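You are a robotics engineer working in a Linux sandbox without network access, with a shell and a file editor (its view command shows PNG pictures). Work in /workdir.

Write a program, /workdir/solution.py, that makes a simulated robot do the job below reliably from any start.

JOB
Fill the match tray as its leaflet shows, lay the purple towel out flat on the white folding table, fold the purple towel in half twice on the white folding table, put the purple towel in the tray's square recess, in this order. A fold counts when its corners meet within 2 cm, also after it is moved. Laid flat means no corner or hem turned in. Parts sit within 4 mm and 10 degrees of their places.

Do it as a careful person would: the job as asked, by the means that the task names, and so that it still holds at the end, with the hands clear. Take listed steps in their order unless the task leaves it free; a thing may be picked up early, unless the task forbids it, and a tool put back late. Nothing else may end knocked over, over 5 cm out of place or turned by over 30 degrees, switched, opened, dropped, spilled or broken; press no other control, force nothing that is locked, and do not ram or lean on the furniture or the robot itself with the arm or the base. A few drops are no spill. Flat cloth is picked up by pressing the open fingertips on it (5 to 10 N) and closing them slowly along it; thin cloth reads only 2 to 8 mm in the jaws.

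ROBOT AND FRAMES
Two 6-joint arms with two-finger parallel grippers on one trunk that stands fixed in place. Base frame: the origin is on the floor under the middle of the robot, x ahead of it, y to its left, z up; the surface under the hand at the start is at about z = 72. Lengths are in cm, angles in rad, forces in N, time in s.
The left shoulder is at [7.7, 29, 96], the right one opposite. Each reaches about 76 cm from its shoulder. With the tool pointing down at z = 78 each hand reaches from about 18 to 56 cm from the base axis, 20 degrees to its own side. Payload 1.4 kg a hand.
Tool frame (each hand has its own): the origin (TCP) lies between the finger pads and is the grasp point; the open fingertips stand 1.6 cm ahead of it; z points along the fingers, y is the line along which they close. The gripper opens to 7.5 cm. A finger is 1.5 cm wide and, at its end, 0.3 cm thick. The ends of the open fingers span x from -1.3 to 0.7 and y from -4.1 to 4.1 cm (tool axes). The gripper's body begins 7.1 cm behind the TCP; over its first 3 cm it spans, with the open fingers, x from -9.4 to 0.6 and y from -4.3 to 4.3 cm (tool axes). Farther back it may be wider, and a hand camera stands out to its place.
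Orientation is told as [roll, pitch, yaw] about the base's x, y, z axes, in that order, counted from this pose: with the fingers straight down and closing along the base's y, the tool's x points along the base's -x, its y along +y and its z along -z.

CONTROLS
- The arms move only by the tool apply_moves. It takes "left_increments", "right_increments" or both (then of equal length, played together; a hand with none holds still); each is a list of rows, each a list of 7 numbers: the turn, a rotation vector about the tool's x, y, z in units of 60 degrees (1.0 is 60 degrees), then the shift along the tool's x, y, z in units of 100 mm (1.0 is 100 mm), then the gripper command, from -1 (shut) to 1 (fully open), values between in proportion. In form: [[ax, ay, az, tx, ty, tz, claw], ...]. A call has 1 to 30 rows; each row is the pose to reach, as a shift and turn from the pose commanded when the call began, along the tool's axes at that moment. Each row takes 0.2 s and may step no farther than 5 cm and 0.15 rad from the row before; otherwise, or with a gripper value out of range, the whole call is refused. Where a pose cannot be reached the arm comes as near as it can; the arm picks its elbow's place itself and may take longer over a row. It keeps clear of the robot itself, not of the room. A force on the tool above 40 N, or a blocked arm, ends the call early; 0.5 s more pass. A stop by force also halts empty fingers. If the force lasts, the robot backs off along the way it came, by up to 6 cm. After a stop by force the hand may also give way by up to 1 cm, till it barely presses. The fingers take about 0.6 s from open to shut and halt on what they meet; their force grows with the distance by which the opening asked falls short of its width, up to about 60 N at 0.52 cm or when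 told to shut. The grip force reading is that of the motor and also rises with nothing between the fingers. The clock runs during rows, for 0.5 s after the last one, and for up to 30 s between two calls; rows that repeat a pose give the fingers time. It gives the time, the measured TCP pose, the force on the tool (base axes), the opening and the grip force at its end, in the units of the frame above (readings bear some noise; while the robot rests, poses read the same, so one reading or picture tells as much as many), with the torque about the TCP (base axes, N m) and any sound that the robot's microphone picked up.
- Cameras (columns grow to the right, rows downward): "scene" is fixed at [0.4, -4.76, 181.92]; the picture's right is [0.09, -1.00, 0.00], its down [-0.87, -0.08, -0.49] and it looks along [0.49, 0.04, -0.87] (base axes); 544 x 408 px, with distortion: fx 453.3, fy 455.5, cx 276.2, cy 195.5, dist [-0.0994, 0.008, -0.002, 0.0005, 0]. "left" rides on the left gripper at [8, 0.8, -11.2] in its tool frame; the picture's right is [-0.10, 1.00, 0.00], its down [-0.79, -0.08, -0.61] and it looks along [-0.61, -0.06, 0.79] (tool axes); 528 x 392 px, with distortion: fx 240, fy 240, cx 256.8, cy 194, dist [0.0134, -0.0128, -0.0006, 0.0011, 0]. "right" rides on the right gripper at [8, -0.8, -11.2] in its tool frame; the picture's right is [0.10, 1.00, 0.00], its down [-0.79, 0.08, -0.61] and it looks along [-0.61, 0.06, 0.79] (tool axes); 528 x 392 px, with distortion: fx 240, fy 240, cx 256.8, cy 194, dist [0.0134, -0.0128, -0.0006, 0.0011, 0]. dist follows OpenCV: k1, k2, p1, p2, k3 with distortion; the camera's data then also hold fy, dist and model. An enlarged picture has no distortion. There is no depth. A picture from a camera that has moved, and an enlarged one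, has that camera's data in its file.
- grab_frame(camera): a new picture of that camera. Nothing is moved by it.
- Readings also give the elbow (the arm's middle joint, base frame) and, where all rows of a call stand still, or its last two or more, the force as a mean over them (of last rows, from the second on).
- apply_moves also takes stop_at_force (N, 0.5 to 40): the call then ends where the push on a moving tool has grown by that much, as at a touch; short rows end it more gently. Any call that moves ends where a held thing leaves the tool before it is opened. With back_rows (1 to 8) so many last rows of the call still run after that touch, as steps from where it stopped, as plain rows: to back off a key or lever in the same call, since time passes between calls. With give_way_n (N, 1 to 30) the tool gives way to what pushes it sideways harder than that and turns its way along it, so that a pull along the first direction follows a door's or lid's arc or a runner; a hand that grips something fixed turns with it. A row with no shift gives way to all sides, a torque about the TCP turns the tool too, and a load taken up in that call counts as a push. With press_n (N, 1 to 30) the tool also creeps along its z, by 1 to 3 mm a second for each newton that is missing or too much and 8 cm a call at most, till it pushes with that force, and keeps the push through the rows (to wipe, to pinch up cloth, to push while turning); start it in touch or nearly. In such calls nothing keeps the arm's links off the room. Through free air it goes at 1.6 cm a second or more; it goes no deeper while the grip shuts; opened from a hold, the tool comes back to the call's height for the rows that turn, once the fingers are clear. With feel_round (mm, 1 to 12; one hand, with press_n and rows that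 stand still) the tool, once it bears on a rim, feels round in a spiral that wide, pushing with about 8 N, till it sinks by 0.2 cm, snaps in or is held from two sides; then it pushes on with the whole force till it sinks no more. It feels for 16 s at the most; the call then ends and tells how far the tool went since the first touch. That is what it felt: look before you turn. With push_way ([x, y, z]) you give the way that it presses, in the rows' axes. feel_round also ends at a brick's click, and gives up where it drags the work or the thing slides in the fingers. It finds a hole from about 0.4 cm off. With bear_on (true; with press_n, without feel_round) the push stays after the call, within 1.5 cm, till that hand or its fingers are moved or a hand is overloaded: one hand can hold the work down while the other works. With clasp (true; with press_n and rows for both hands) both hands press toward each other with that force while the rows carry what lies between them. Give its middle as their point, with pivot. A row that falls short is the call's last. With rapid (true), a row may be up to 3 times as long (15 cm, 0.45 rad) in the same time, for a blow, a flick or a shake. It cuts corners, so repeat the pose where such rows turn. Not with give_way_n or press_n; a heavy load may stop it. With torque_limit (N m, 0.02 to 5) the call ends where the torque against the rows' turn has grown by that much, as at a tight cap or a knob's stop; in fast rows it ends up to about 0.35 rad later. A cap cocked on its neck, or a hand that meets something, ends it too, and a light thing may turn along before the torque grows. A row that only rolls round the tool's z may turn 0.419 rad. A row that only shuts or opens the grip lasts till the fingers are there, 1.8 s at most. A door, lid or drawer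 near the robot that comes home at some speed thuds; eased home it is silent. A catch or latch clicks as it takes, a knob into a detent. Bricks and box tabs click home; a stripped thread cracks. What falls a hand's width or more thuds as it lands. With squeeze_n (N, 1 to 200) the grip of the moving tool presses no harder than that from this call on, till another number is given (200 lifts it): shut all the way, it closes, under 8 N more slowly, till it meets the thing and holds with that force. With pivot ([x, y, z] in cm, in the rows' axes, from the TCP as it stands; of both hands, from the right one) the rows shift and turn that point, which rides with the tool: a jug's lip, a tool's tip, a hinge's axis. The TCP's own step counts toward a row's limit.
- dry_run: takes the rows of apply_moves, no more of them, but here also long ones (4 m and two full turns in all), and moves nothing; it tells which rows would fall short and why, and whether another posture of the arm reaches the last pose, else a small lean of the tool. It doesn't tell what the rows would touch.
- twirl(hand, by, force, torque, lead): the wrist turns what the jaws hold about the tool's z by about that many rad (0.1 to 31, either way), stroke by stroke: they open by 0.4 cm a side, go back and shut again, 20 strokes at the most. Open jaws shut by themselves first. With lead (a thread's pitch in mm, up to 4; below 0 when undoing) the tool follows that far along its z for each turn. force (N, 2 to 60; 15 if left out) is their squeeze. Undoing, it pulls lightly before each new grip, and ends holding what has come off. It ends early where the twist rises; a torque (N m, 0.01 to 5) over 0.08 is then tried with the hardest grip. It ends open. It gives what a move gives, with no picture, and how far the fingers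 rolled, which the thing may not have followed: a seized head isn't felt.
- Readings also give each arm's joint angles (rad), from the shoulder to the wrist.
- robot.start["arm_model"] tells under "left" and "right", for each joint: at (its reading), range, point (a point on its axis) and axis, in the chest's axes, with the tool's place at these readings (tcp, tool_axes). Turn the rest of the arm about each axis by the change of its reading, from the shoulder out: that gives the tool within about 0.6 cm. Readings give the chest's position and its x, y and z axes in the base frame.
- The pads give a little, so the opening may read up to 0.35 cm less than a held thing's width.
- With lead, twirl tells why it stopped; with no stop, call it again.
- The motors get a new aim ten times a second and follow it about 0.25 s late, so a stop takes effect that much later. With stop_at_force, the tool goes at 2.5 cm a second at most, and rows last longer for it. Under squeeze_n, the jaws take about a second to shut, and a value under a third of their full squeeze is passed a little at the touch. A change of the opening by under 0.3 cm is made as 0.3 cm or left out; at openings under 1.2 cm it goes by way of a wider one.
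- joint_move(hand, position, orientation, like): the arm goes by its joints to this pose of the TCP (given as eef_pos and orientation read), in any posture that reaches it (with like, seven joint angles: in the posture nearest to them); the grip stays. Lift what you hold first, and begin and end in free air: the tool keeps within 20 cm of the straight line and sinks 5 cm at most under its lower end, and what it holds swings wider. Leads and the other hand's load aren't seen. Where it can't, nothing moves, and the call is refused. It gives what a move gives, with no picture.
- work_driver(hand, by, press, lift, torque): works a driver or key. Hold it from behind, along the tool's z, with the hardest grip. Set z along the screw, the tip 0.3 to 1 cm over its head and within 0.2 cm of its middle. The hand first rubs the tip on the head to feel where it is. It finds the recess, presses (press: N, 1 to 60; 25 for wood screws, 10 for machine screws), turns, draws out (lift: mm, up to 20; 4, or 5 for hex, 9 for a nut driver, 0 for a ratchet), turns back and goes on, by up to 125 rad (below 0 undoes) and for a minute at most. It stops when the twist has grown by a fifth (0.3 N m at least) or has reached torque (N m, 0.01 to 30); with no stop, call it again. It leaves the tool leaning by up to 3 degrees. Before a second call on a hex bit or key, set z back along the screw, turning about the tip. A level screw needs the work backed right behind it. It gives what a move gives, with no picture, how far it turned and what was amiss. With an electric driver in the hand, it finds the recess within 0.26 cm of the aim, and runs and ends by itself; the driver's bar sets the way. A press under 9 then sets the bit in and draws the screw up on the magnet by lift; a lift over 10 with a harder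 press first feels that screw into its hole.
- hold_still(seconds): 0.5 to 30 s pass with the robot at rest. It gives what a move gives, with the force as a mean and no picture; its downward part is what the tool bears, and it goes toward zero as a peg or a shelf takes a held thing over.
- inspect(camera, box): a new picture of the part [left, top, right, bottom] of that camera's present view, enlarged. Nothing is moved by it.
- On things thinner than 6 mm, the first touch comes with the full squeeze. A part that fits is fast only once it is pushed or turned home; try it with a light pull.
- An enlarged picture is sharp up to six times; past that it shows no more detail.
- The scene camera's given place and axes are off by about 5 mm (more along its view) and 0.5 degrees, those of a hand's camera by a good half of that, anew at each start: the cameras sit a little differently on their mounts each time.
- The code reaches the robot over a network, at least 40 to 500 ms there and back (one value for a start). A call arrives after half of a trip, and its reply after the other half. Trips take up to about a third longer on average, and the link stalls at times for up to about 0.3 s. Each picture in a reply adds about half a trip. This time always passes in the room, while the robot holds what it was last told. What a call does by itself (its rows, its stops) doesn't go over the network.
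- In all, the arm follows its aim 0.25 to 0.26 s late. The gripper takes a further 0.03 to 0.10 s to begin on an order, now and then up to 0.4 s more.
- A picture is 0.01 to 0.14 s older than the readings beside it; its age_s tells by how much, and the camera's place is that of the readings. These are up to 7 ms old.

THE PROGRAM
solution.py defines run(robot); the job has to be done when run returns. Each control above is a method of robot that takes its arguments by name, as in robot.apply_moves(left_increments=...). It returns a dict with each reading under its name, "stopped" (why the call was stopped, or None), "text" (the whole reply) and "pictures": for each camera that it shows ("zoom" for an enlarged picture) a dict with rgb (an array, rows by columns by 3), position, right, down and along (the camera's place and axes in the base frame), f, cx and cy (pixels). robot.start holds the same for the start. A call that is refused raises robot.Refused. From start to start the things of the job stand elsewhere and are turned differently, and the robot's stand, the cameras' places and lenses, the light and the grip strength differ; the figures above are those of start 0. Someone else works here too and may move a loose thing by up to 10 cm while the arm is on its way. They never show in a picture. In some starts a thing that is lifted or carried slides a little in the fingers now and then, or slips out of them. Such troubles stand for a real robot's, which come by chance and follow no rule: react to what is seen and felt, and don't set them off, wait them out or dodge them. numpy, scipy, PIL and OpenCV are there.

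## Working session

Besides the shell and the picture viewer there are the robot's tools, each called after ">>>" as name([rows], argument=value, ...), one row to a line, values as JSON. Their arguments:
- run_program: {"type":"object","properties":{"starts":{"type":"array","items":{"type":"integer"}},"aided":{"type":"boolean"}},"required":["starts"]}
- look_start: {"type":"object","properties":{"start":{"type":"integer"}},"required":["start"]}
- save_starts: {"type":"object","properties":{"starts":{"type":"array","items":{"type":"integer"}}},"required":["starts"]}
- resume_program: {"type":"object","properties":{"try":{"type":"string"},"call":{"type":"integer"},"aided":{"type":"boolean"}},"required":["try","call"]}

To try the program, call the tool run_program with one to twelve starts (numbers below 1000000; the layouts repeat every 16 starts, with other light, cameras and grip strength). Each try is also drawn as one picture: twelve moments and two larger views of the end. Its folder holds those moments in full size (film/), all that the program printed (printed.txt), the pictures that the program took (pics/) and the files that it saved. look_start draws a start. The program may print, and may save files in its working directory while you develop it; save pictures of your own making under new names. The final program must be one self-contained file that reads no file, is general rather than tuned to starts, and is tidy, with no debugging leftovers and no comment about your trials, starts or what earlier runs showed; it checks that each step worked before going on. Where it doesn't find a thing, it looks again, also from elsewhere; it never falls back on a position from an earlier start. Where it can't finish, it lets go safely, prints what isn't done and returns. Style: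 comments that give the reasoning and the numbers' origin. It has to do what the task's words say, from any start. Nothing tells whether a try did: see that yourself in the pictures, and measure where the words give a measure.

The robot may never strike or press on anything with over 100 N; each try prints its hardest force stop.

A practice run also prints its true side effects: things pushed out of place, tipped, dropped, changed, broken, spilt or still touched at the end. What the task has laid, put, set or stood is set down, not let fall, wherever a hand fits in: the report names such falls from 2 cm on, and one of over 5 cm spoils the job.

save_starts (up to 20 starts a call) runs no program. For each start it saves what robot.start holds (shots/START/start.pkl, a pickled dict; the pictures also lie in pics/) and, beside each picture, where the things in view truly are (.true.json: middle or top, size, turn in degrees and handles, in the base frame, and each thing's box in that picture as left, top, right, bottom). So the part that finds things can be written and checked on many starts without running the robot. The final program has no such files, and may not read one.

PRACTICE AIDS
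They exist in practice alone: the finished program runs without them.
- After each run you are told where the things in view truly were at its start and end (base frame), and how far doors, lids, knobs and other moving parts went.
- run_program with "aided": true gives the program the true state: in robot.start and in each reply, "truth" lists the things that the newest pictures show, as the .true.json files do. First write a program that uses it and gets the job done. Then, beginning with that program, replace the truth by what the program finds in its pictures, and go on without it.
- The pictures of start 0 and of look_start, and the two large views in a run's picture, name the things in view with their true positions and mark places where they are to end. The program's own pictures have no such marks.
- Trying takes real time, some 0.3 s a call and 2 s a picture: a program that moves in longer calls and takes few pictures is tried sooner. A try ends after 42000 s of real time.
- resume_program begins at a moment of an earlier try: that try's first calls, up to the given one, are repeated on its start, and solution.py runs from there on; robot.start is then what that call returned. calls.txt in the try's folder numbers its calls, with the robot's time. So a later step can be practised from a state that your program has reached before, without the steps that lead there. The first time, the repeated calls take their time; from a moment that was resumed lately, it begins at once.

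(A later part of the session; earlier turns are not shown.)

View /workdir/tmp/a.png

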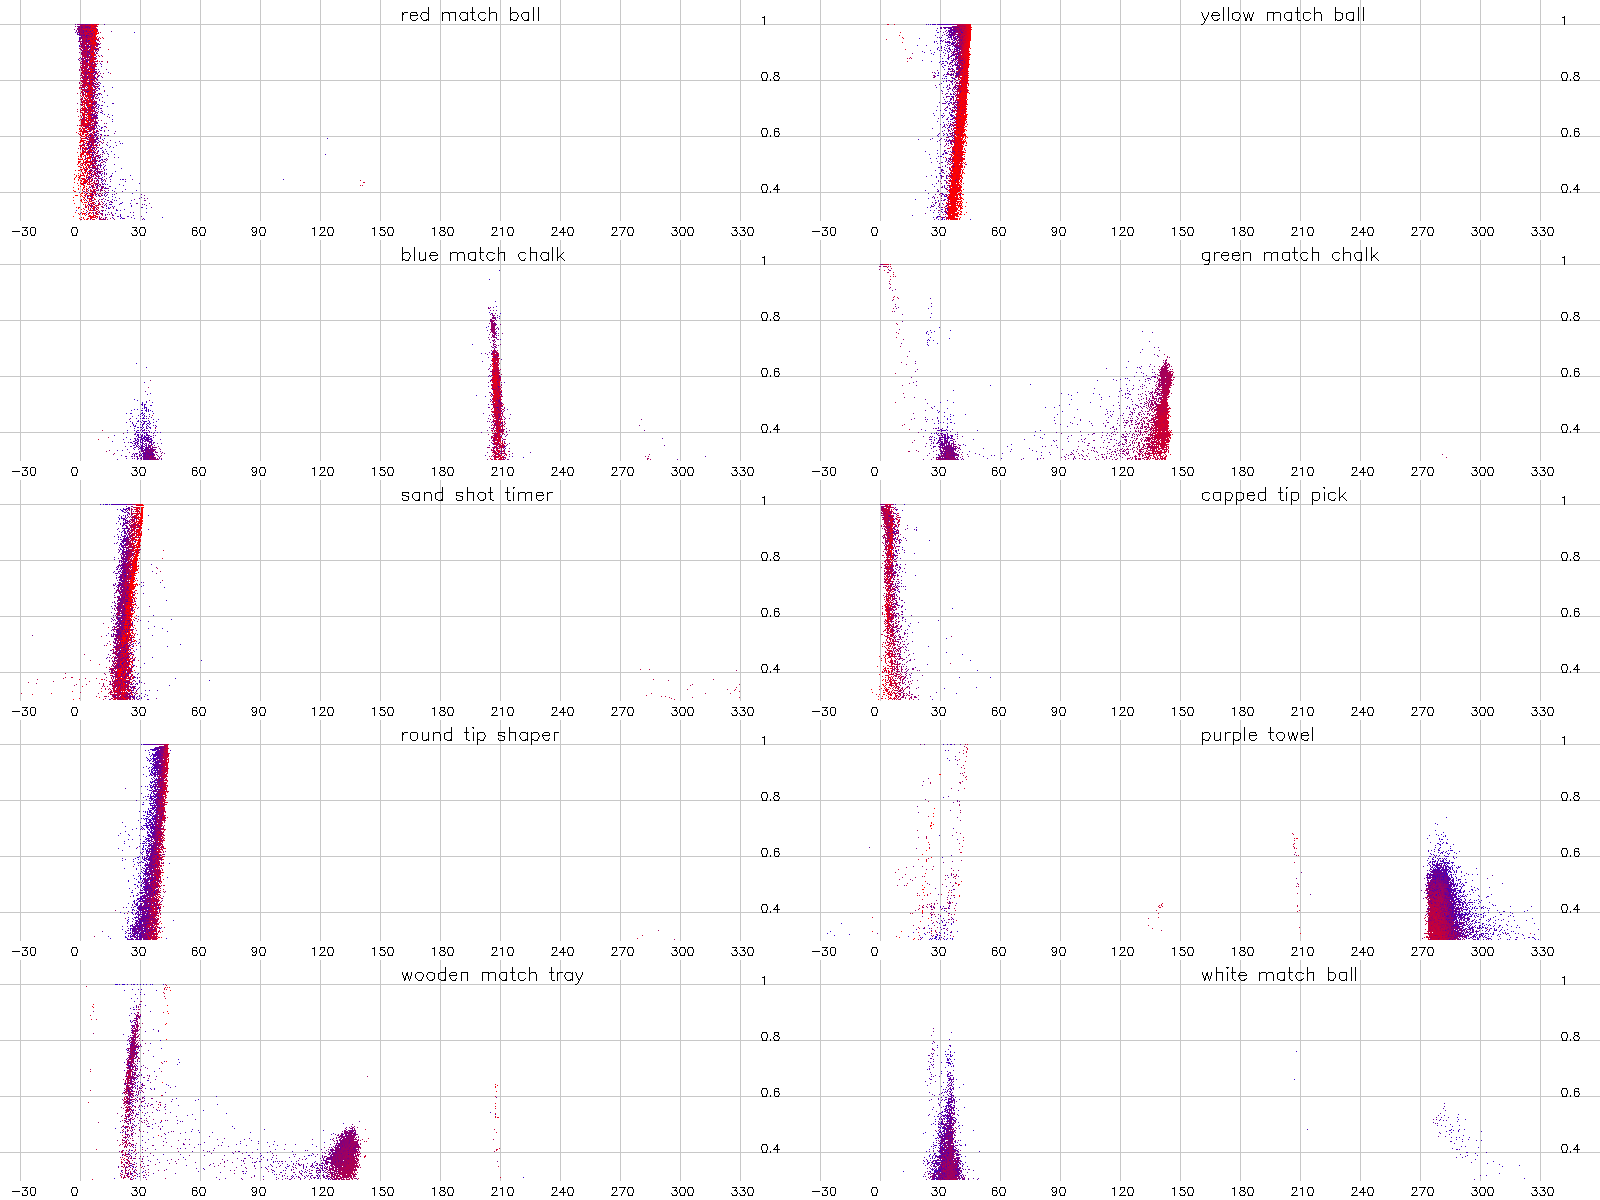

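```bash
cd /workdir
cat > src/10_base.py <<'E'
"""Fill the match tray, lay the towel flat, fold it twice and put it in the tray's recess.

Lengths are in cm and angles in rad, in the base frame. The program first calibrates both arms and all three
cameras on the empty tray. After that it finds every thing afresh before it touches it, and looks at the result
of every step.
"""
import copy
import itertools
import math

import cv2
import numpy as np
from scipy.optimize import least_squares
from scipy.spatial.transform import Rotation

TABLE = 72.0                        # height of the table top, as the task gives it
UP = np.array([0.0, 0.0, 1.0])
DOWN = np.diag([-1.0, 1.0, -1.0])   # the tool's axes with the fingers straight down
SIDES = ('left', 'right')
DEG = math.pi / 180


class Trouble(Exception):
    """A step did not work out; the text says which."""


# ---------------------------------------------------------------------------------------------------- geometry

def norm(v):
    return float(np.linalg.norm(v))


def unit(v):
    return np.asarray(v, float) / max(norm(v), 1e-9)


def wrap(angle, period=2 * math.pi):
    return (angle + period / 2) % period - period / 2


def rot(vector):
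    return cv2.Rodrigues(np.array(vector, float))[0]


def rotvec(matrix):
    return Rotation.from_matrix(matrix).as_rotvec()


def at(point, z):
    """The point moved to the height z."""
    return np.array([point[0], point[1], z], float)


def heading(v):
    return math.atan2(v[1], v[0])


def toward(angle):
    return np.array([math.cos(angle), math.sin(angle), 0.0])


def attitude(yaw, tilt=0.0):
    """Tool axes with the jaws level, the fingers leaning by tilt from straight down toward the heading yaw."""
    return rot([0, 0, yaw]) @ rot([0, -tilt, 0]) @ DOWN


# -------------------------------------------------------------------------------------------------- kinematics
# The lengths and ranges are those of robot.start["arm_model"], put into closed form: turret, shoulder, elbow,
# wrist pitch, wrist swing and roll. The TCP lies HAND_OFFSET beside the roll axis.

SHOULDER = {'left': np.array([6.0, 30.0, 96.0]), 'right': np.array([6.0, -30.0, 96.0])}
TURRET, UPPER, FORE, FORE_BEND, WRIST, HAND, HAND_OFFSET = 2.0, 26.4, 25.23, 0.2403, 7.4, 16.63, 4.4
LIMITS = np.array([[-2.5, 2.5], [-1.535, 2.059], [0.035, 3.054], [-1.535, 1.535], [-1.535, 1.535], [-2.059, 2.059]])


def solve(side, p, R):
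    """The joint angles for a tool pose, and how far the arm is stretched (1 is straight)."""
    x, z = R[:, 0], R[:, 2]
    w = p - HAND_OFFSET * x - HAND * z - SHOULDER[side]
    turret = math.atan2(w[1], w[0])
    c, s = math.cos(turret), math.sin(turret)
    pitch = math.atan2(z[0] * c + z[1] * s, z[2]) % (2 * math.pi)
    swing = math.asin(max(-1.0, min(1.0, z[1] * c - z[0] * s)))
    r = w[0] * c + w[1] * s - TURRET - WRIST * math.sin(pitch)
    h = w[2] - WRIST * math.cos(pitch)
    d = math.hypot(r, h)
    bend = math.acos(max(-1.0, min(1.0, (d * d - UPPER ** 2 - FORE ** 2) / (2 * UPPER * FORE))))
    shoulder = math.atan2(r, h) - math.atan2(FORE * math.sin(bend), UPPER + FORE * math.cos(bend))
    elbow = bend + FORE_BEND
    axis = np.array([c * math.cos(pitch), s * math.cos(pitch), -math.sin(pitch)])
    roll = math.atan2(-(axis @ R[:, 1]), axis @ x)
    return np.array([turret, shoulder, elbow, wrap(pitch - shoulder - elbow), swing, roll]), d / (UPPER + FORE)


def skeleton(side, q):
    """Shoulder, elbow, wrist, the root of the hand and the TCP as points, and the tool's axes."""
    out = toward(q[0])
    points = [SHOULDER[side] + TURRET * out]
    for length, angle in (UPPER, q[1]), (FORE, q[1] + q[2] - FORE_BEND), (WRIST, q[1] + q[2] + q[3]):
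        points.append(points[-1] + length * (out * math.sin(angle) + UP * math.cos(angle)))
    R = rot([0, 0, q[0]]) @ rot([0, q[1] + q[2] + q[3], 0]) @ rot([-q[4], 0, 0]) @ rot([0, 0, q[5]])
    return np.array(points + [points[-1] + HAND * R[:, 2] + HAND_OFFSET * R[:, 0]]), R


def forward(side, q):
    points, R = skeleton(side, q)
    return points[-1], R


def glide(start, end, step=3.0, rows=1):
    """Rows (place, axes, opening) along the straight line between two such poses, eased at both ends.

    step is the mean travel in a row of 0.2 s; the ease makes the fastest row 1.35 times as long.
    """
    turn = rotvec(start[1].T @ end[1])
    n = max(rows, math.ceil(norm(end[0] - start[0]) / step), math.ceil(norm(turn) / min(0.095, step / 15)))
    shares = [0.3 * t + 0.7 * t * t * (3 - 2 * t) for t in np.arange(1, n + 1) / n]
    return [(start[0] + t * (end[0] - start[0]), start[1] @ rot(t * turn), start[2] + t * (end[2] - start[2]))
            for t in shares]


# ---------------------------------------------------------------------------------------------------- pictures

def table_white(rgb):
    """The colour of the white table in a picture, which is the largest bright grey thing in it."""
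    pixels = rgb.reshape(-1, 3).astype(np.float32)
    low, high = pixels.min(1), pixels.max(1)
    return np.median(pixels[(low >= np.percentile(low, 80)) & (high - low < 0.3 * high)], 0)


def sample(image, pixels, outside=0.0):
    """The image's values at pixel positions of any shape."""
    flat = np.asarray(pixels, np.float32).reshape(-1, 2)
    count = len(flat)
    grid = np.resize(flat, (count // 1000 + 1, 1000, 2))    # remap takes no more than 32767 columns
    values = cv2.remap(image, grid[..., 0], grid[..., 1], cv2.INTER_LINEAR, borderValue=(outside,) * 3)
    return values.reshape((-1,) + image.shape[2:])[:count].reshape(np.shape(pixels)[:-1] + image.shape[2:])


def ramp(values, low, high):
    return np.clip((values - low) / (high - low), 0, 1)


class View:
    """A picture, scaled so that the table is white (1, 1, 1), with the place c and the axes R of its camera."""

    def __init__(self, picture, white):
        self.rgb = picture['rgb'].astype(np.float32) / white
        self.size = np.array(self.rgb.shape[1::-1])
        self.c = np.array(picture['position'], float)
        u, _, v = np.linalg.svd(np.array([picture['right'], picture['down'], picture['along']], float).T)
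        self.R = u @ v
        self.f = float(picture['f'])
        self.K = np.array([[self.f, 0, picture['cx']], [0, picture.get('fy', self.f), picture['cy']], [0, 0, 1.0]])
        self.dist = np.array(picture.get('dist', np.zeros(5)), float)
        self.hsv = cv2.cvtColor(cv2.GaussianBlur(self.rgb, (0, 0), 0.7), cv2.COLOR_RGB2HSV)

    def moved(self, change):
        """The same picture, its camera turned by change[:3] and shifted by change[3:]."""
        other = copy.copy(self)
        other.R, other.c = rot(change[:3]) @ self.R, self.c + change[3:6]
        return other

    def project(self, points):
        q = (np.asarray(points, float) - self.c) @ self.R
        depth = np.maximum(q[..., 2], 0.5)
        x, y = q[..., 0] / depth, q[..., 1] / depth
        if self.dist.any():
            k1, k2, p1, p2, k3 = self.dist
            r2 = np.minimum(x * x + y * y, 2.2)     # outside the picture the lens polynomial folds back
            g = 1 + r2 * (k1 + r2 * (k2 + r2 * k3))
            x, y = x * g + 2 * p1 * x * y + p2 * (r2 + 2 * x * x), y * g + p1 * (r2 + 2 * y * y) + 2 * p2 * x * y
        return np.stack([self.K[0, 0] * x + self.K[0, 2], self.K[1, 1] * y + self.K[1, 2]], -1)

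    def rays(self, pixels):
        pixels = np.asarray(pixels, float)
        flat = cv2.undistortPoints(pixels.reshape(-1, 1, 2).copy(), self.K, self.dist)[:, 0]
        rays = np.c_[flat, np.ones(len(flat))] @ self.R.T
        return (rays / np.linalg.norm(rays, axis=1, keepdims=True)).reshape(pixels.shape[:-1] + (3,))

    def on_plane(self, pixels, z):
        rays = self.rays(pixels)
        return self.c + rays * ((z - self.c[2]) / np.minimum(rays[..., 2], -1e-3))[..., None]

    def shows(self, pixels, margin=3):
        return ((pixels >= margin) & (pixels <= self.size - 1 - margin)).all(-1)

    def scale(self, point):
        """Pixels per cm at a point."""
        return self.f / max((np.asarray(point) - self.c) @ self.R[:, 2], 1.0)

    def tint(self, hue, spread, saturation, value=0.15):
        """0 to 1 for each pixel: its hue is within spread of hue (degrees), and it is that vivid and bright."""
        h, s, v = cv2.split(self.hsv)
        return (ramp(abs(wrap(h - hue, 360)), spread + 2, spread - 2) * ramp(s, saturation - 0.06, saturation + 0.06)
                * ramp(v, value - 0.04, value + 0.04)).astype(np.float32)


class Chart:
    """A square grid on a level plane, to look at pictures from straight above. Rows go along x, columns along y."""

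    def __init__(self, low, high, cell):
        self.low, self.cell = np.array(low[:2], float), cell
        axes = [np.arange(low[i], high[i], cell) for i in (0, 1)]
        self.xy = np.stack(np.meshgrid(*axes, indexing='ij'), -1)

    def draw(self, view, image, z, outside=0.0):
        return sample(image, view.project(np.dstack([self.xy, np.full(self.xy.shape[:2], z)])), outside)

    def pixels(self, points):
        return ((np.asarray(points)[..., :2] - self.low) / self.cell)[..., ::-1]

    def places(self, pixels):
        return np.asarray(pixels, float)[..., ::-1] * self.cell + self.low
E
cat > src/20_rig.py <<'E'


# ------------------------------------------------------------------------------------------------------ the rig

OPEN = 7.5
# Friction holds a joint until its command leads the reading by this much, going down and going up
# (measured with small steps of each joint; the values are kept up to date as the arm moves).
DEAD_BAND = np.array([[-4.5, -16.0, -9.0, -9.0, -9.0, -6.0], [4.5, 11.5, 7.0, 8.0, 9.0, 6.0]]) / 1000
# The outline of an open finger in the tool's axes, measured on enlarged side views of the gripper:
# z, the least and the greatest x, and the thickness there.
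FINGER = np.array([[1.6, -0.45, 0.65, 0.3], [-1.0, -2.9, 0.7, 0.8], [-3.0, -4.8, 0.75, 1.5], [-4.2, -6.3, 0.8, 1.9],
                   [-5.3, -9.5, 0.8, 2.2], [-6.3, -9.5, 0.8, 2.3]])
TIP = FINGER[0, 0]


def finger_corners(opening, sign):
    return np.array([[x, sign * (opening / 2 + y), z] for z, x0, x1, thick in FINGER for x in (x0, x1)
                     for y in (0, thick)])


class Arm:
    """One arm. Its poses are true ones: the readings plus the joint offsets found by calibration."""

    def __init__(self, side, start):
        self.side = side
        self.offset = np.zeros(6)
        self.band = DEAD_BAND.copy()
        self.opening = OPEN
        self.take(start)
        self.picture = start['pictures'][side]
        self.white = table_white(self.picture['rgb'])
        view = View(self.picture, self.white)
        p, R = self.command = forward(side, self.read)
        self.eye, self.eye_axes = (view.c - p) @ R, R.T @ view.R
        self.command_known = False

    def take(self, reply):
        """Keeps a reply's readings. The two arms count some joints in opposite senses."""
        angles = np.array(reply[self.side + '_joint angles'], float)[[0, 1, 3, 4, 5, 6]] - [0, 0, 0, 0, math.pi / 2, 0]
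        self.read = angles * ([-1, 1, 1, 1, 1, -1] if self.side == 'left' else [1, 1, 1, 1, -1, 1])
        self.gap = float(reply[self.side + '_finger_gap'])
        self.force = np.array(reply.get(self.side + '_mean force', reply[self.side + '_ft_force']), float)

    @property
    def q(self):
        return self.read + self.offset

    @property
    def pose(self):
        return (*forward(self.side, self.q), self.opening)

    def slack(self, p, R):
        """How far (rad) a pose is from the nearest joint limit or from the straight arm; below 0 it is out of reach."""
        q, stretch = solve(self.side, p, R)
        q -= self.offset
        return min((q - LIMITS[:, 0]).min(), (LIMITS[:, 1] - q).min(), (0.995 - stretch) * 8)

    def path(self, *stops, step=3.0, rows=1):
        """Rows from the present pose through the stops, each (place, axes) or (place, axes, opening)."""
        result = [self.pose]
        for stop in stops:
            result += glide(result[-1], (np.asarray(stop[0], float), *stop[1:], result[-1][2])[:3], step, rows)
        return result[1:]

    def swing(self, p, R, opening=None, start=None):
        """Rows to a pose with all joints turning evenly, for long ways through free air."""
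        start = start or self.pose
        q0, q1 = solve(self.side, *start[:2])[0], solve(self.side, np.asarray(p, float), R)[0]
        coarse = [forward(self.side, q0 + t * (q1 - q0)) for t in np.linspace(0, 1, 7)]
        n = math.ceil(sum(max(norm(b[0] - a[0]) / 3.4, norm(rotvec(a[1].T @ b[1])) / 0.1)
                          for a, b in zip(coarse, coarse[1:]))) + 1
        return [(*forward(self.side, q0 + (0.3 * t + 0.7 * t * t * (3 - 2 * t)) * (q1 - q0)),
                 start[2] if opening is None else opening) for t in np.arange(1, n + 1) / n]

    def commands(self, rows):
        """The poses to command for these rows: each joint leads by its dead band in the way that it turns."""
        low, high = self.band
        lead = np.clip(solve(self.side, *self.command)[0] - self.read, low, high)
        before, result = self.q, []
        for p, R, opening in rows:
            q = solve(self.side, p, R)[0]
            lead = np.clip(lead + (q - before) / 0.003 * (high - low), low, high)
            result.append((*forward(self.side, q - self.offset + lead), opening))
            before = q
        return result

    def learn(self, before):
        """After a free move, what a joint still lags behind its command is the edge of its dead band."""
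        lead = solve(self.side, *self.command)[0] - self.read
        for j, moved in enumerate(self.read - before):
            edge = int(moved > 0)
            if 0.003 < abs(moved) < 0.12 and abs(lead[j] - self.band[edge, j]) < 0.008:
                self.band[edge, j] += 0.35 * (lead[j] - self.band[edge, j])

    def camera(self, p, R, view=None):
        """A view (by default a blank one) with its camera where it is when the tool has this pose."""
        view = copy.copy(view or View(self.picture, self.white))
        view.c, view.R = p + R @ self.eye, R @ self.eye_axes
        return view

    def finger_mask(self, view, grow=0.15):
        """Where the fingers and the gripper's body cover a picture of this hand, with a margin of grow cm."""
        mask = np.zeros(view.rgb.shape[:2], np.uint8)
        local = self.camera(np.zeros(3), np.eye(3), view)
        body = np.array(list(itertools.product((-9.5, 0.9), (-6.5, 6.5), (-6.0, -9.0))))
        pieces = [finger_corners(self.gap, sign)[i:i + 8] for sign in (-1, 1) for i in range(0, 20, 4)]
        for corners in pieces + [body]:
            cv2.fillConvexPoly(mask, cv2.convexHull(np.round(local.project(corners)).astype(np.int32)), 1)
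        size = 2 * round(grow * local.scale(np.zeros(3))) + 1
        return cv2.dilate(mask, np.ones((size, size), np.uint8))


class Rig:
    """The robot: two arms and three cameras."""

    def __init__(self, robot):
        self.robot = robot
        self.arms = {side: Arm(side, robot.start) for side in SIDES}
        picture = robot.start['pictures']['scene']
        self.white = table_white(picture['rgb'])
        self.scene = View(picture, self.white)

    def take(self, reply):
        for arm in self.arms.values():
            arm.take(reply)
        return reply

    def move(self, paths, touching=False, **options):
        """Plays the rows of one or both arms, {arm: rows}. Returns why it stopped early, or None."""
        count = max(len(rows) for rows in paths.values())
        tracks = {arm: [(*arm.command, arm.opening)] + arm.commands(rows + rows[-1:] * (count - len(rows)))
                  for arm, rows in paths.items()}
        i = 1
        while i < len(next(iter(tracks.values()))):
            # The lead can make a row longer than the 5 cm and 0.15 rad allowed; such rows are halved.
            if any(norm(t[i][0] - t[i - 1][0]) > 4.9 or norm(rotvec(t[i][1].T @ t[i - 1][1])) > 0.135
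                   for t in tracks.values()):
                for track in tracks.values():
                    track.insert(i, glide(track[i - 1], track[i], 100.0, 2)[0] if
                                 norm(rotvec(track[i][1].T @ track[i - 1][1])) < 0.19 else halfway(*track[i - 1:i + 1]))
            else:
                i += 1
        before = {arm: arm.read for arm in paths}
        done = 1
        while done < i:
            # A call ends after 30 rows, or at 1.4 rad from its start, where turn vectors begin to overstate a step.
            end = done + 1
            while end < min(i, done + 30) and all(norm(rotvec(t[done - 1][1].T @ t[end][1])) < 1.4
                                                  for t in tracks.values()):
                end += 1
            stopped = self.play({arm: track[done:end] for arm, track in tracks.items()}, options)
            if stopped:
                return stopped
            done = end
        if not touching:
            for arm in paths:
                arm.learn(before[arm])
        return None

    def play(self, tracks, options):
        for arm, track in tracks.items():
            p0, R0 = arm.command
            options = {**options, arm.side + '_increments': [
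                [*map(float, rotvec(R0.T @ R) / (60 * DEG)), *map(float, (p - p0) @ R0 / 10),
                 float(np.clip(2 * opening / OPEN - 1, -1, 1))] for p, R, opening in track]}
        stopped = self.take(self.robot.apply_moves(**options))['stopped']
        for arm, track in tracks.items():
            arm.command, arm.opening = track[-1][:2], track[-1][2]
            if stopped or 'press_n' in options:
                # The robot has changed the commanded pose by itself; it lies near the reading.
                arm.command, arm.command_known = forward(arm.side, arm.read + arm.band.mean(0)), False
        return stopped

    def renew(self, arm):
        """Makes the commanded pose known exactly, by commanding the present one outright. For free air only."""
        if not arm.command_known:
            p, R = forward(arm.side, arm.read)
            angles = Rotation.from_matrix(R @ DOWN).as_euler('xyz')
            try:
                self.take(self.robot.joint_move(hand=arm.side, position=p.tolist(), orientation=angles.tolist()))
            except self.robot.Refused:
                return
            arm.command, arm.command_known = (p, R), True

    def settle(self, arm, p, R, within=0.15, tries=2):
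        """Trims the last millimetres that friction has left."""
        for _ in range(tries):
            now = arm.pose
            if norm(now[0] - p) < within and norm(rotvec(now[1].T @ R)) < 0.02:
                break
            self.move({arm: arm.path((p, R), step=0.6, rows=2)})

    def look(self, arm=None, around=None, margin=0.0):
        """A new picture of a hand's camera, or of the scene camera; enlarged around some points if they are given."""
        name = arm.side if arm else 'scene'
        whole = arm.camera(*arm.pose[:2]) if arm else self.scene
        box = None
        if around is not None:
            pixels = np.clip(whole.project(np.reshape(around, (-1, 3))), 0, whole.size)
            grow = margin * whole.scale(np.reshape(around, (-1, 3)).mean(0))
            # Enlarging adds detail up to six times; the box gets the picture's own shape and stays inside it.
            half = max(((np.ptp(pixels, axis=0) / 2 + grow) / whole.size).max(), 0.5 / 6) * whole.size
            if half[0] < 0.42 * whole.size[0]:
                middle = np.clip((pixels.min(0) + pixels.max(0)) / 2, half, whole.size - half)
                box = [int(round(value)) for value in (*(middle - half), *(middle + half))]
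        if box:
            picture = self.robot.inspect(camera=name, box=box)['pictures']['zoom']
        else:
            picture = self.robot.grab_frame(camera=name)['pictures'][name]
        view = View(picture, arm.white if arm else self.white)
        view.c, view.R = whole.c, whole.R
        view.hidden = arm.finger_mask(view) if arm else self.arms_mask(view)
        return view

    def arms_mask(self, view, postures=None):
        """Where the arms cover a scene picture, drawn as thick lines that hold links, motors and hand cameras."""
        mask = np.zeros(view.rgb.shape[:2], np.uint8)
        for side, q in (postures or {side: arm.q for side, arm in self.arms.items()}).items():
            points, R = skeleton(side, q)
            tcp = points[-1]
            links = [(points[0] - 10 * UP, points[0], 4.5), (points[0], points[1], 5.0), (points[1], points[2], 6.0),
                     (points[2], points[3], 6.0), (points[3], tcp + R @ [-4.4, 0, -8], 4.0),
                     (tcp + R @ [-4.4, 0, -5], tcp + R @ [-4.4, 0, -8], 7.0), (tcp + R @ [0, 4, 1], tcp + R @ [0, -4, 1], 1.5),
                     (tcp + R @ [-4.4, 0, -12.5], tcp + R @ [8.8, 0, -12.1], 2.0)]
            for a, b, radius in links:
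                ends = [tuple(int(k) for k in np.clip(view.project(e), -9000, 9000)) for e in (a, b)]
                cv2.line(mask, *ends, 1, int(min(2 * radius * max(view.scale(a), view.scale(b)), 2000)) + 1)
        return mask

    def park(self, *arms):
        """Swings arms out to their own sides, clear of the other arm and of the scene camera's view."""
        paths = {}
        for arm in arms:
            self.renew(arm)
            yaw = 70 * DEG * (1 if arm.side == 'left' else -1)
            paths[arm] = self.over(arm, at(SHOULDER[arm.side] + 26 * toward(yaw), 97.0), attitude(yaw, 10 * DEG))
        self.move(paths)

    def over(self, arm, p, R, opening=None, height=85.0):
        """Rows that rise to a height above everything on the table, if the hand is lower, and swing to a pose."""
        rows = []
        now = arm.pose
        if now[0][2] < height - 1:
            rows = arm.path((at(now[0], height), now[1]))
        return rows + arm.swing(p, R, opening, rows[-1] if rows else None)


def halfway(a, b):
    return (a[0] + b[0]) / 2, a[1] @ rot(rotvec(a[1].T @ b[1]) / 2), b[2]
E
python3 - <<'E'
s=open('/workdir/src/20_rig.py').read()
s=s.replace("""                    track.insert(i, glide(track[i - 1], track[i], 100.0, 2)[0] if
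                                 norm(rotvec(track[i][1].T @ track[i - 1][1])) < 0.19 else halfway(*track[i - 1:i + 1]))
""","""                    track.insert(i, halfway(track[i - 1], track[i]))
""")
open('/workdir/src/20_rig.py','w').write(s)
E
cat > tmp/tip.py <<'E'
exec(open('/workdir/src/10_base.py').read());exec(open('/workdir/src/20_rig.py').read())
import pickle
np.set_printoptions(precision=2,suppress=True,linewidth=170)
for s in(0,3,9):
    L=[l for l in pickle.load(open(f'runs/004_start{s}/log.pkl','rb')) if l['tag']=='jawz']
    st=pickle.load(open(f'shots/{s}/start.pkl','rb'));arm=Arm('left',st);S=[]
    for l in L[:3]:
        v=arm.camera(np.zeros(3),np.eye(3),View(l['pic'],arm.white));gap=l['read']['left_finger_gap'];o=[]
        for sg in(-1,1):
            a=np.array([.68,sg*(gap/2+.12),1.53]);u=v.project(a);d=unit(v.project(a+[.05,0,.1])-u)
            m=(v.hsv[...,2]<.6).astype('u1');c=max(cv2.findContours(m,cv2.RETR_LIST,cv2.CHAIN_APPROX_NONE)[0],key=lambda c:-np.linalg.norm(c[:,0]-u,axis=1).min())[:,0].astype(float)
            c=c[np.linalg.norm(c-u,axis=1)<.9*v.scale(a)];t=c@d;e=c[t>t.max()-2.5].mean(0);e+=d*(t.max()+.5-e@d)
            r=v.rays(e);o.append(v.c+r*(1.53-v.c[2])/r[2])
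        S.append((gap,o[1][1]-o[0][1]));print(s,gap,o)
    k,c=np.polyfit(*zip(*S),1);print('k',k,'half extra',c/k/2)
E
python3 tmp/tip.py
```

```text
0 7.5 [array([ 0.64, -3.99,  1.53]), array([0.7 , 3.6 , 1.53])]
0 3.79 [array([ 0.64, -2.2 ,  1.53]), array([0.68, 1.8 , 1.53])]
0 1.91 [array([ 0.64, -1.28,  1.53]), array([0.66, 0.88, 1.53])]
k 0.97289570267322 half extra 0.15590736271138486
3 7.5 [array([ 0.78, -3.78,  1.53]), array([0.83, 3.73, 1.53])]
3 3.81 [array([ 0.79, -2.01,  1.53]), array([0.81, 1.95, 1.53])]
3 1.9 [array([ 0.79, -1.09,  1.53]), array([0.81, 1.06, 1.53])]
k 0.9579787087655037 half extra 0.16843220844735773
9 7.49 [array([ 0.53, -4.04,  1.53]), array([0.6 , 3.77, 1.53])]
9 3.8 [array([ 0.53, -2.21,  1.53]), array([0.59, 1.91, 1.53])]
9 1.9 [array([ 0.53, -1.25,  1.53]), array([0.57, 0.96, 1.53])]
k 1.001757513132441 half extra 0.15413699267329023
```

```bash
cd /workdir && ls -la . src tmp runs && cat build.sh
```

```text
.:
total 52
drwxr-xr-x  8 agent agent 4096 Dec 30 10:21 .
drwxr-xr-x 22 root  root  4096 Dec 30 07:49 ..
-rwxr-xr-x  1 agent agent   71 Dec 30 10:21 build.sh
drwxr-xr-x  2 agent agent 4096 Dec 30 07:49 pics
drwxr-xr-x 11 agent agent 4096 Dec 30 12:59 runs
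drwxr-xr-x 18 agent agent 4096 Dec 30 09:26 shots
-rw-r--r--  1 agent agent 8888 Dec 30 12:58 solution.py
drwxr-xr-x  2 agent agent 4096 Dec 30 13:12 src
drwxr-xr-x  3 agent agent 4096 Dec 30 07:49 start0
drwxr-xr-x  2 agent agent 4096 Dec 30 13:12 tmp

runs:
total 44
drwxr-xr-x 11 agent agent 4096 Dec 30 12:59 .
drwxr-xr-x  8 agent agent 4096 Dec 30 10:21 ..
drwxr-xr-x  3 agent agent 4096 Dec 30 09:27 002_start1
drwxr-xr-x  4 agent agent 4096 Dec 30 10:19 003_start9
drwxr-xr-x  4 agent agent 4096 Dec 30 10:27 004_start0
drwxr-xr-x  4 agent agent 4096 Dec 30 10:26 004_start3
drwxr-xr-x  4 agent agent 4096 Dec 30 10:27 004_start9
drwxr-xr-x  4 agent agent 4096 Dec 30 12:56 005_start4
drwxr-xr-x  4 agent agent 4096 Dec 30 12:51 005_start9
drwxr-xr-x  4 agent agent 4096 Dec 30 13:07 006_start4
drwxr-xr-x  4 agent agent 4096 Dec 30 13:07 006_start5

src:
total 48
drwxr-xr-x 2 agent agent  4096 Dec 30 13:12 .
drwxr-xr-x 8 agent agent  4096 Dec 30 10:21 ..
-rw-r--r-- 1 agent agent  9205 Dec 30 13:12 10_base.py
-rw-r--r-- 1 agent agent 12685 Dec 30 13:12 20_rig.py
-rw-r--r-- 1 agent agent  4478 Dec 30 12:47 base.py
-rw-r--r-- 1 agent agent  2351 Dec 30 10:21 dev.py

tmp:
total 48724
drwxr-xr-x 2 agent agent     4096 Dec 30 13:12 .
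drwxr-xr-x 8 agent agent     4096 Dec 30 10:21 ..
-rw-r--r-- 1 agent agent   249268 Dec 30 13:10 a.png
-rw-r--r-- 1 agent agent     1259 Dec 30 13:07 a3.py
-rw-r--r-- 1 agent agent  2797273 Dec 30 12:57 b.png
-rw-r--r-- 1 agent agent     1549 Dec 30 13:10 col.py
-rw-r--r-- 1 agent agent     1487 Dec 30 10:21 e1.py
-rw-r--r-- 1 agent agent     2063 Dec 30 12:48 e2.py
-rw-r--r-- 1 agent agent     2059 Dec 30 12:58 e3.py
-rw-r--r-- 1 agent agent 36107007 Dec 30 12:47 fits.pkl
-rw-r--r-- 1 agent agent     2158 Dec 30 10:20 k1.py
-rw-r--r-- 1 agent agent     1107 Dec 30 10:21 k2.py
-rw-r--r-- 1 agent agent  2722546 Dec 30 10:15 m0.png
-rw-r--r-- 1 agent agent  2576788 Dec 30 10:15 m1.png
-rw-r--r-- 1 agent agent  2685543 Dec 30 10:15 m2.png
-rw-r--r-- 1 agent agent  2673461 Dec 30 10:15 m3.png
-rw-r--r-- 1 agent agent      921 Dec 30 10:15 mont.py
-rw-r--r-- 1 agent agent      779 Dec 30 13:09 sh.py
-rw-r--r-- 1 agent agent      536 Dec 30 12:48 sheet.py
-rw-r--r-- 1 agent agent      918 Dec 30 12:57 side.py
-rw-r--r-- 1 agent agent     4173 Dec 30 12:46 tf.py
-rw-r--r-- 1 agent agent     1824 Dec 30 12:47 tf2.py
-rw-r--r-- 1 agent agent     1074 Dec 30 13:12 tip.py
#!/bin/bash
# usage: build.sh files...
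cat "$@" > /workdir/solution.py
```

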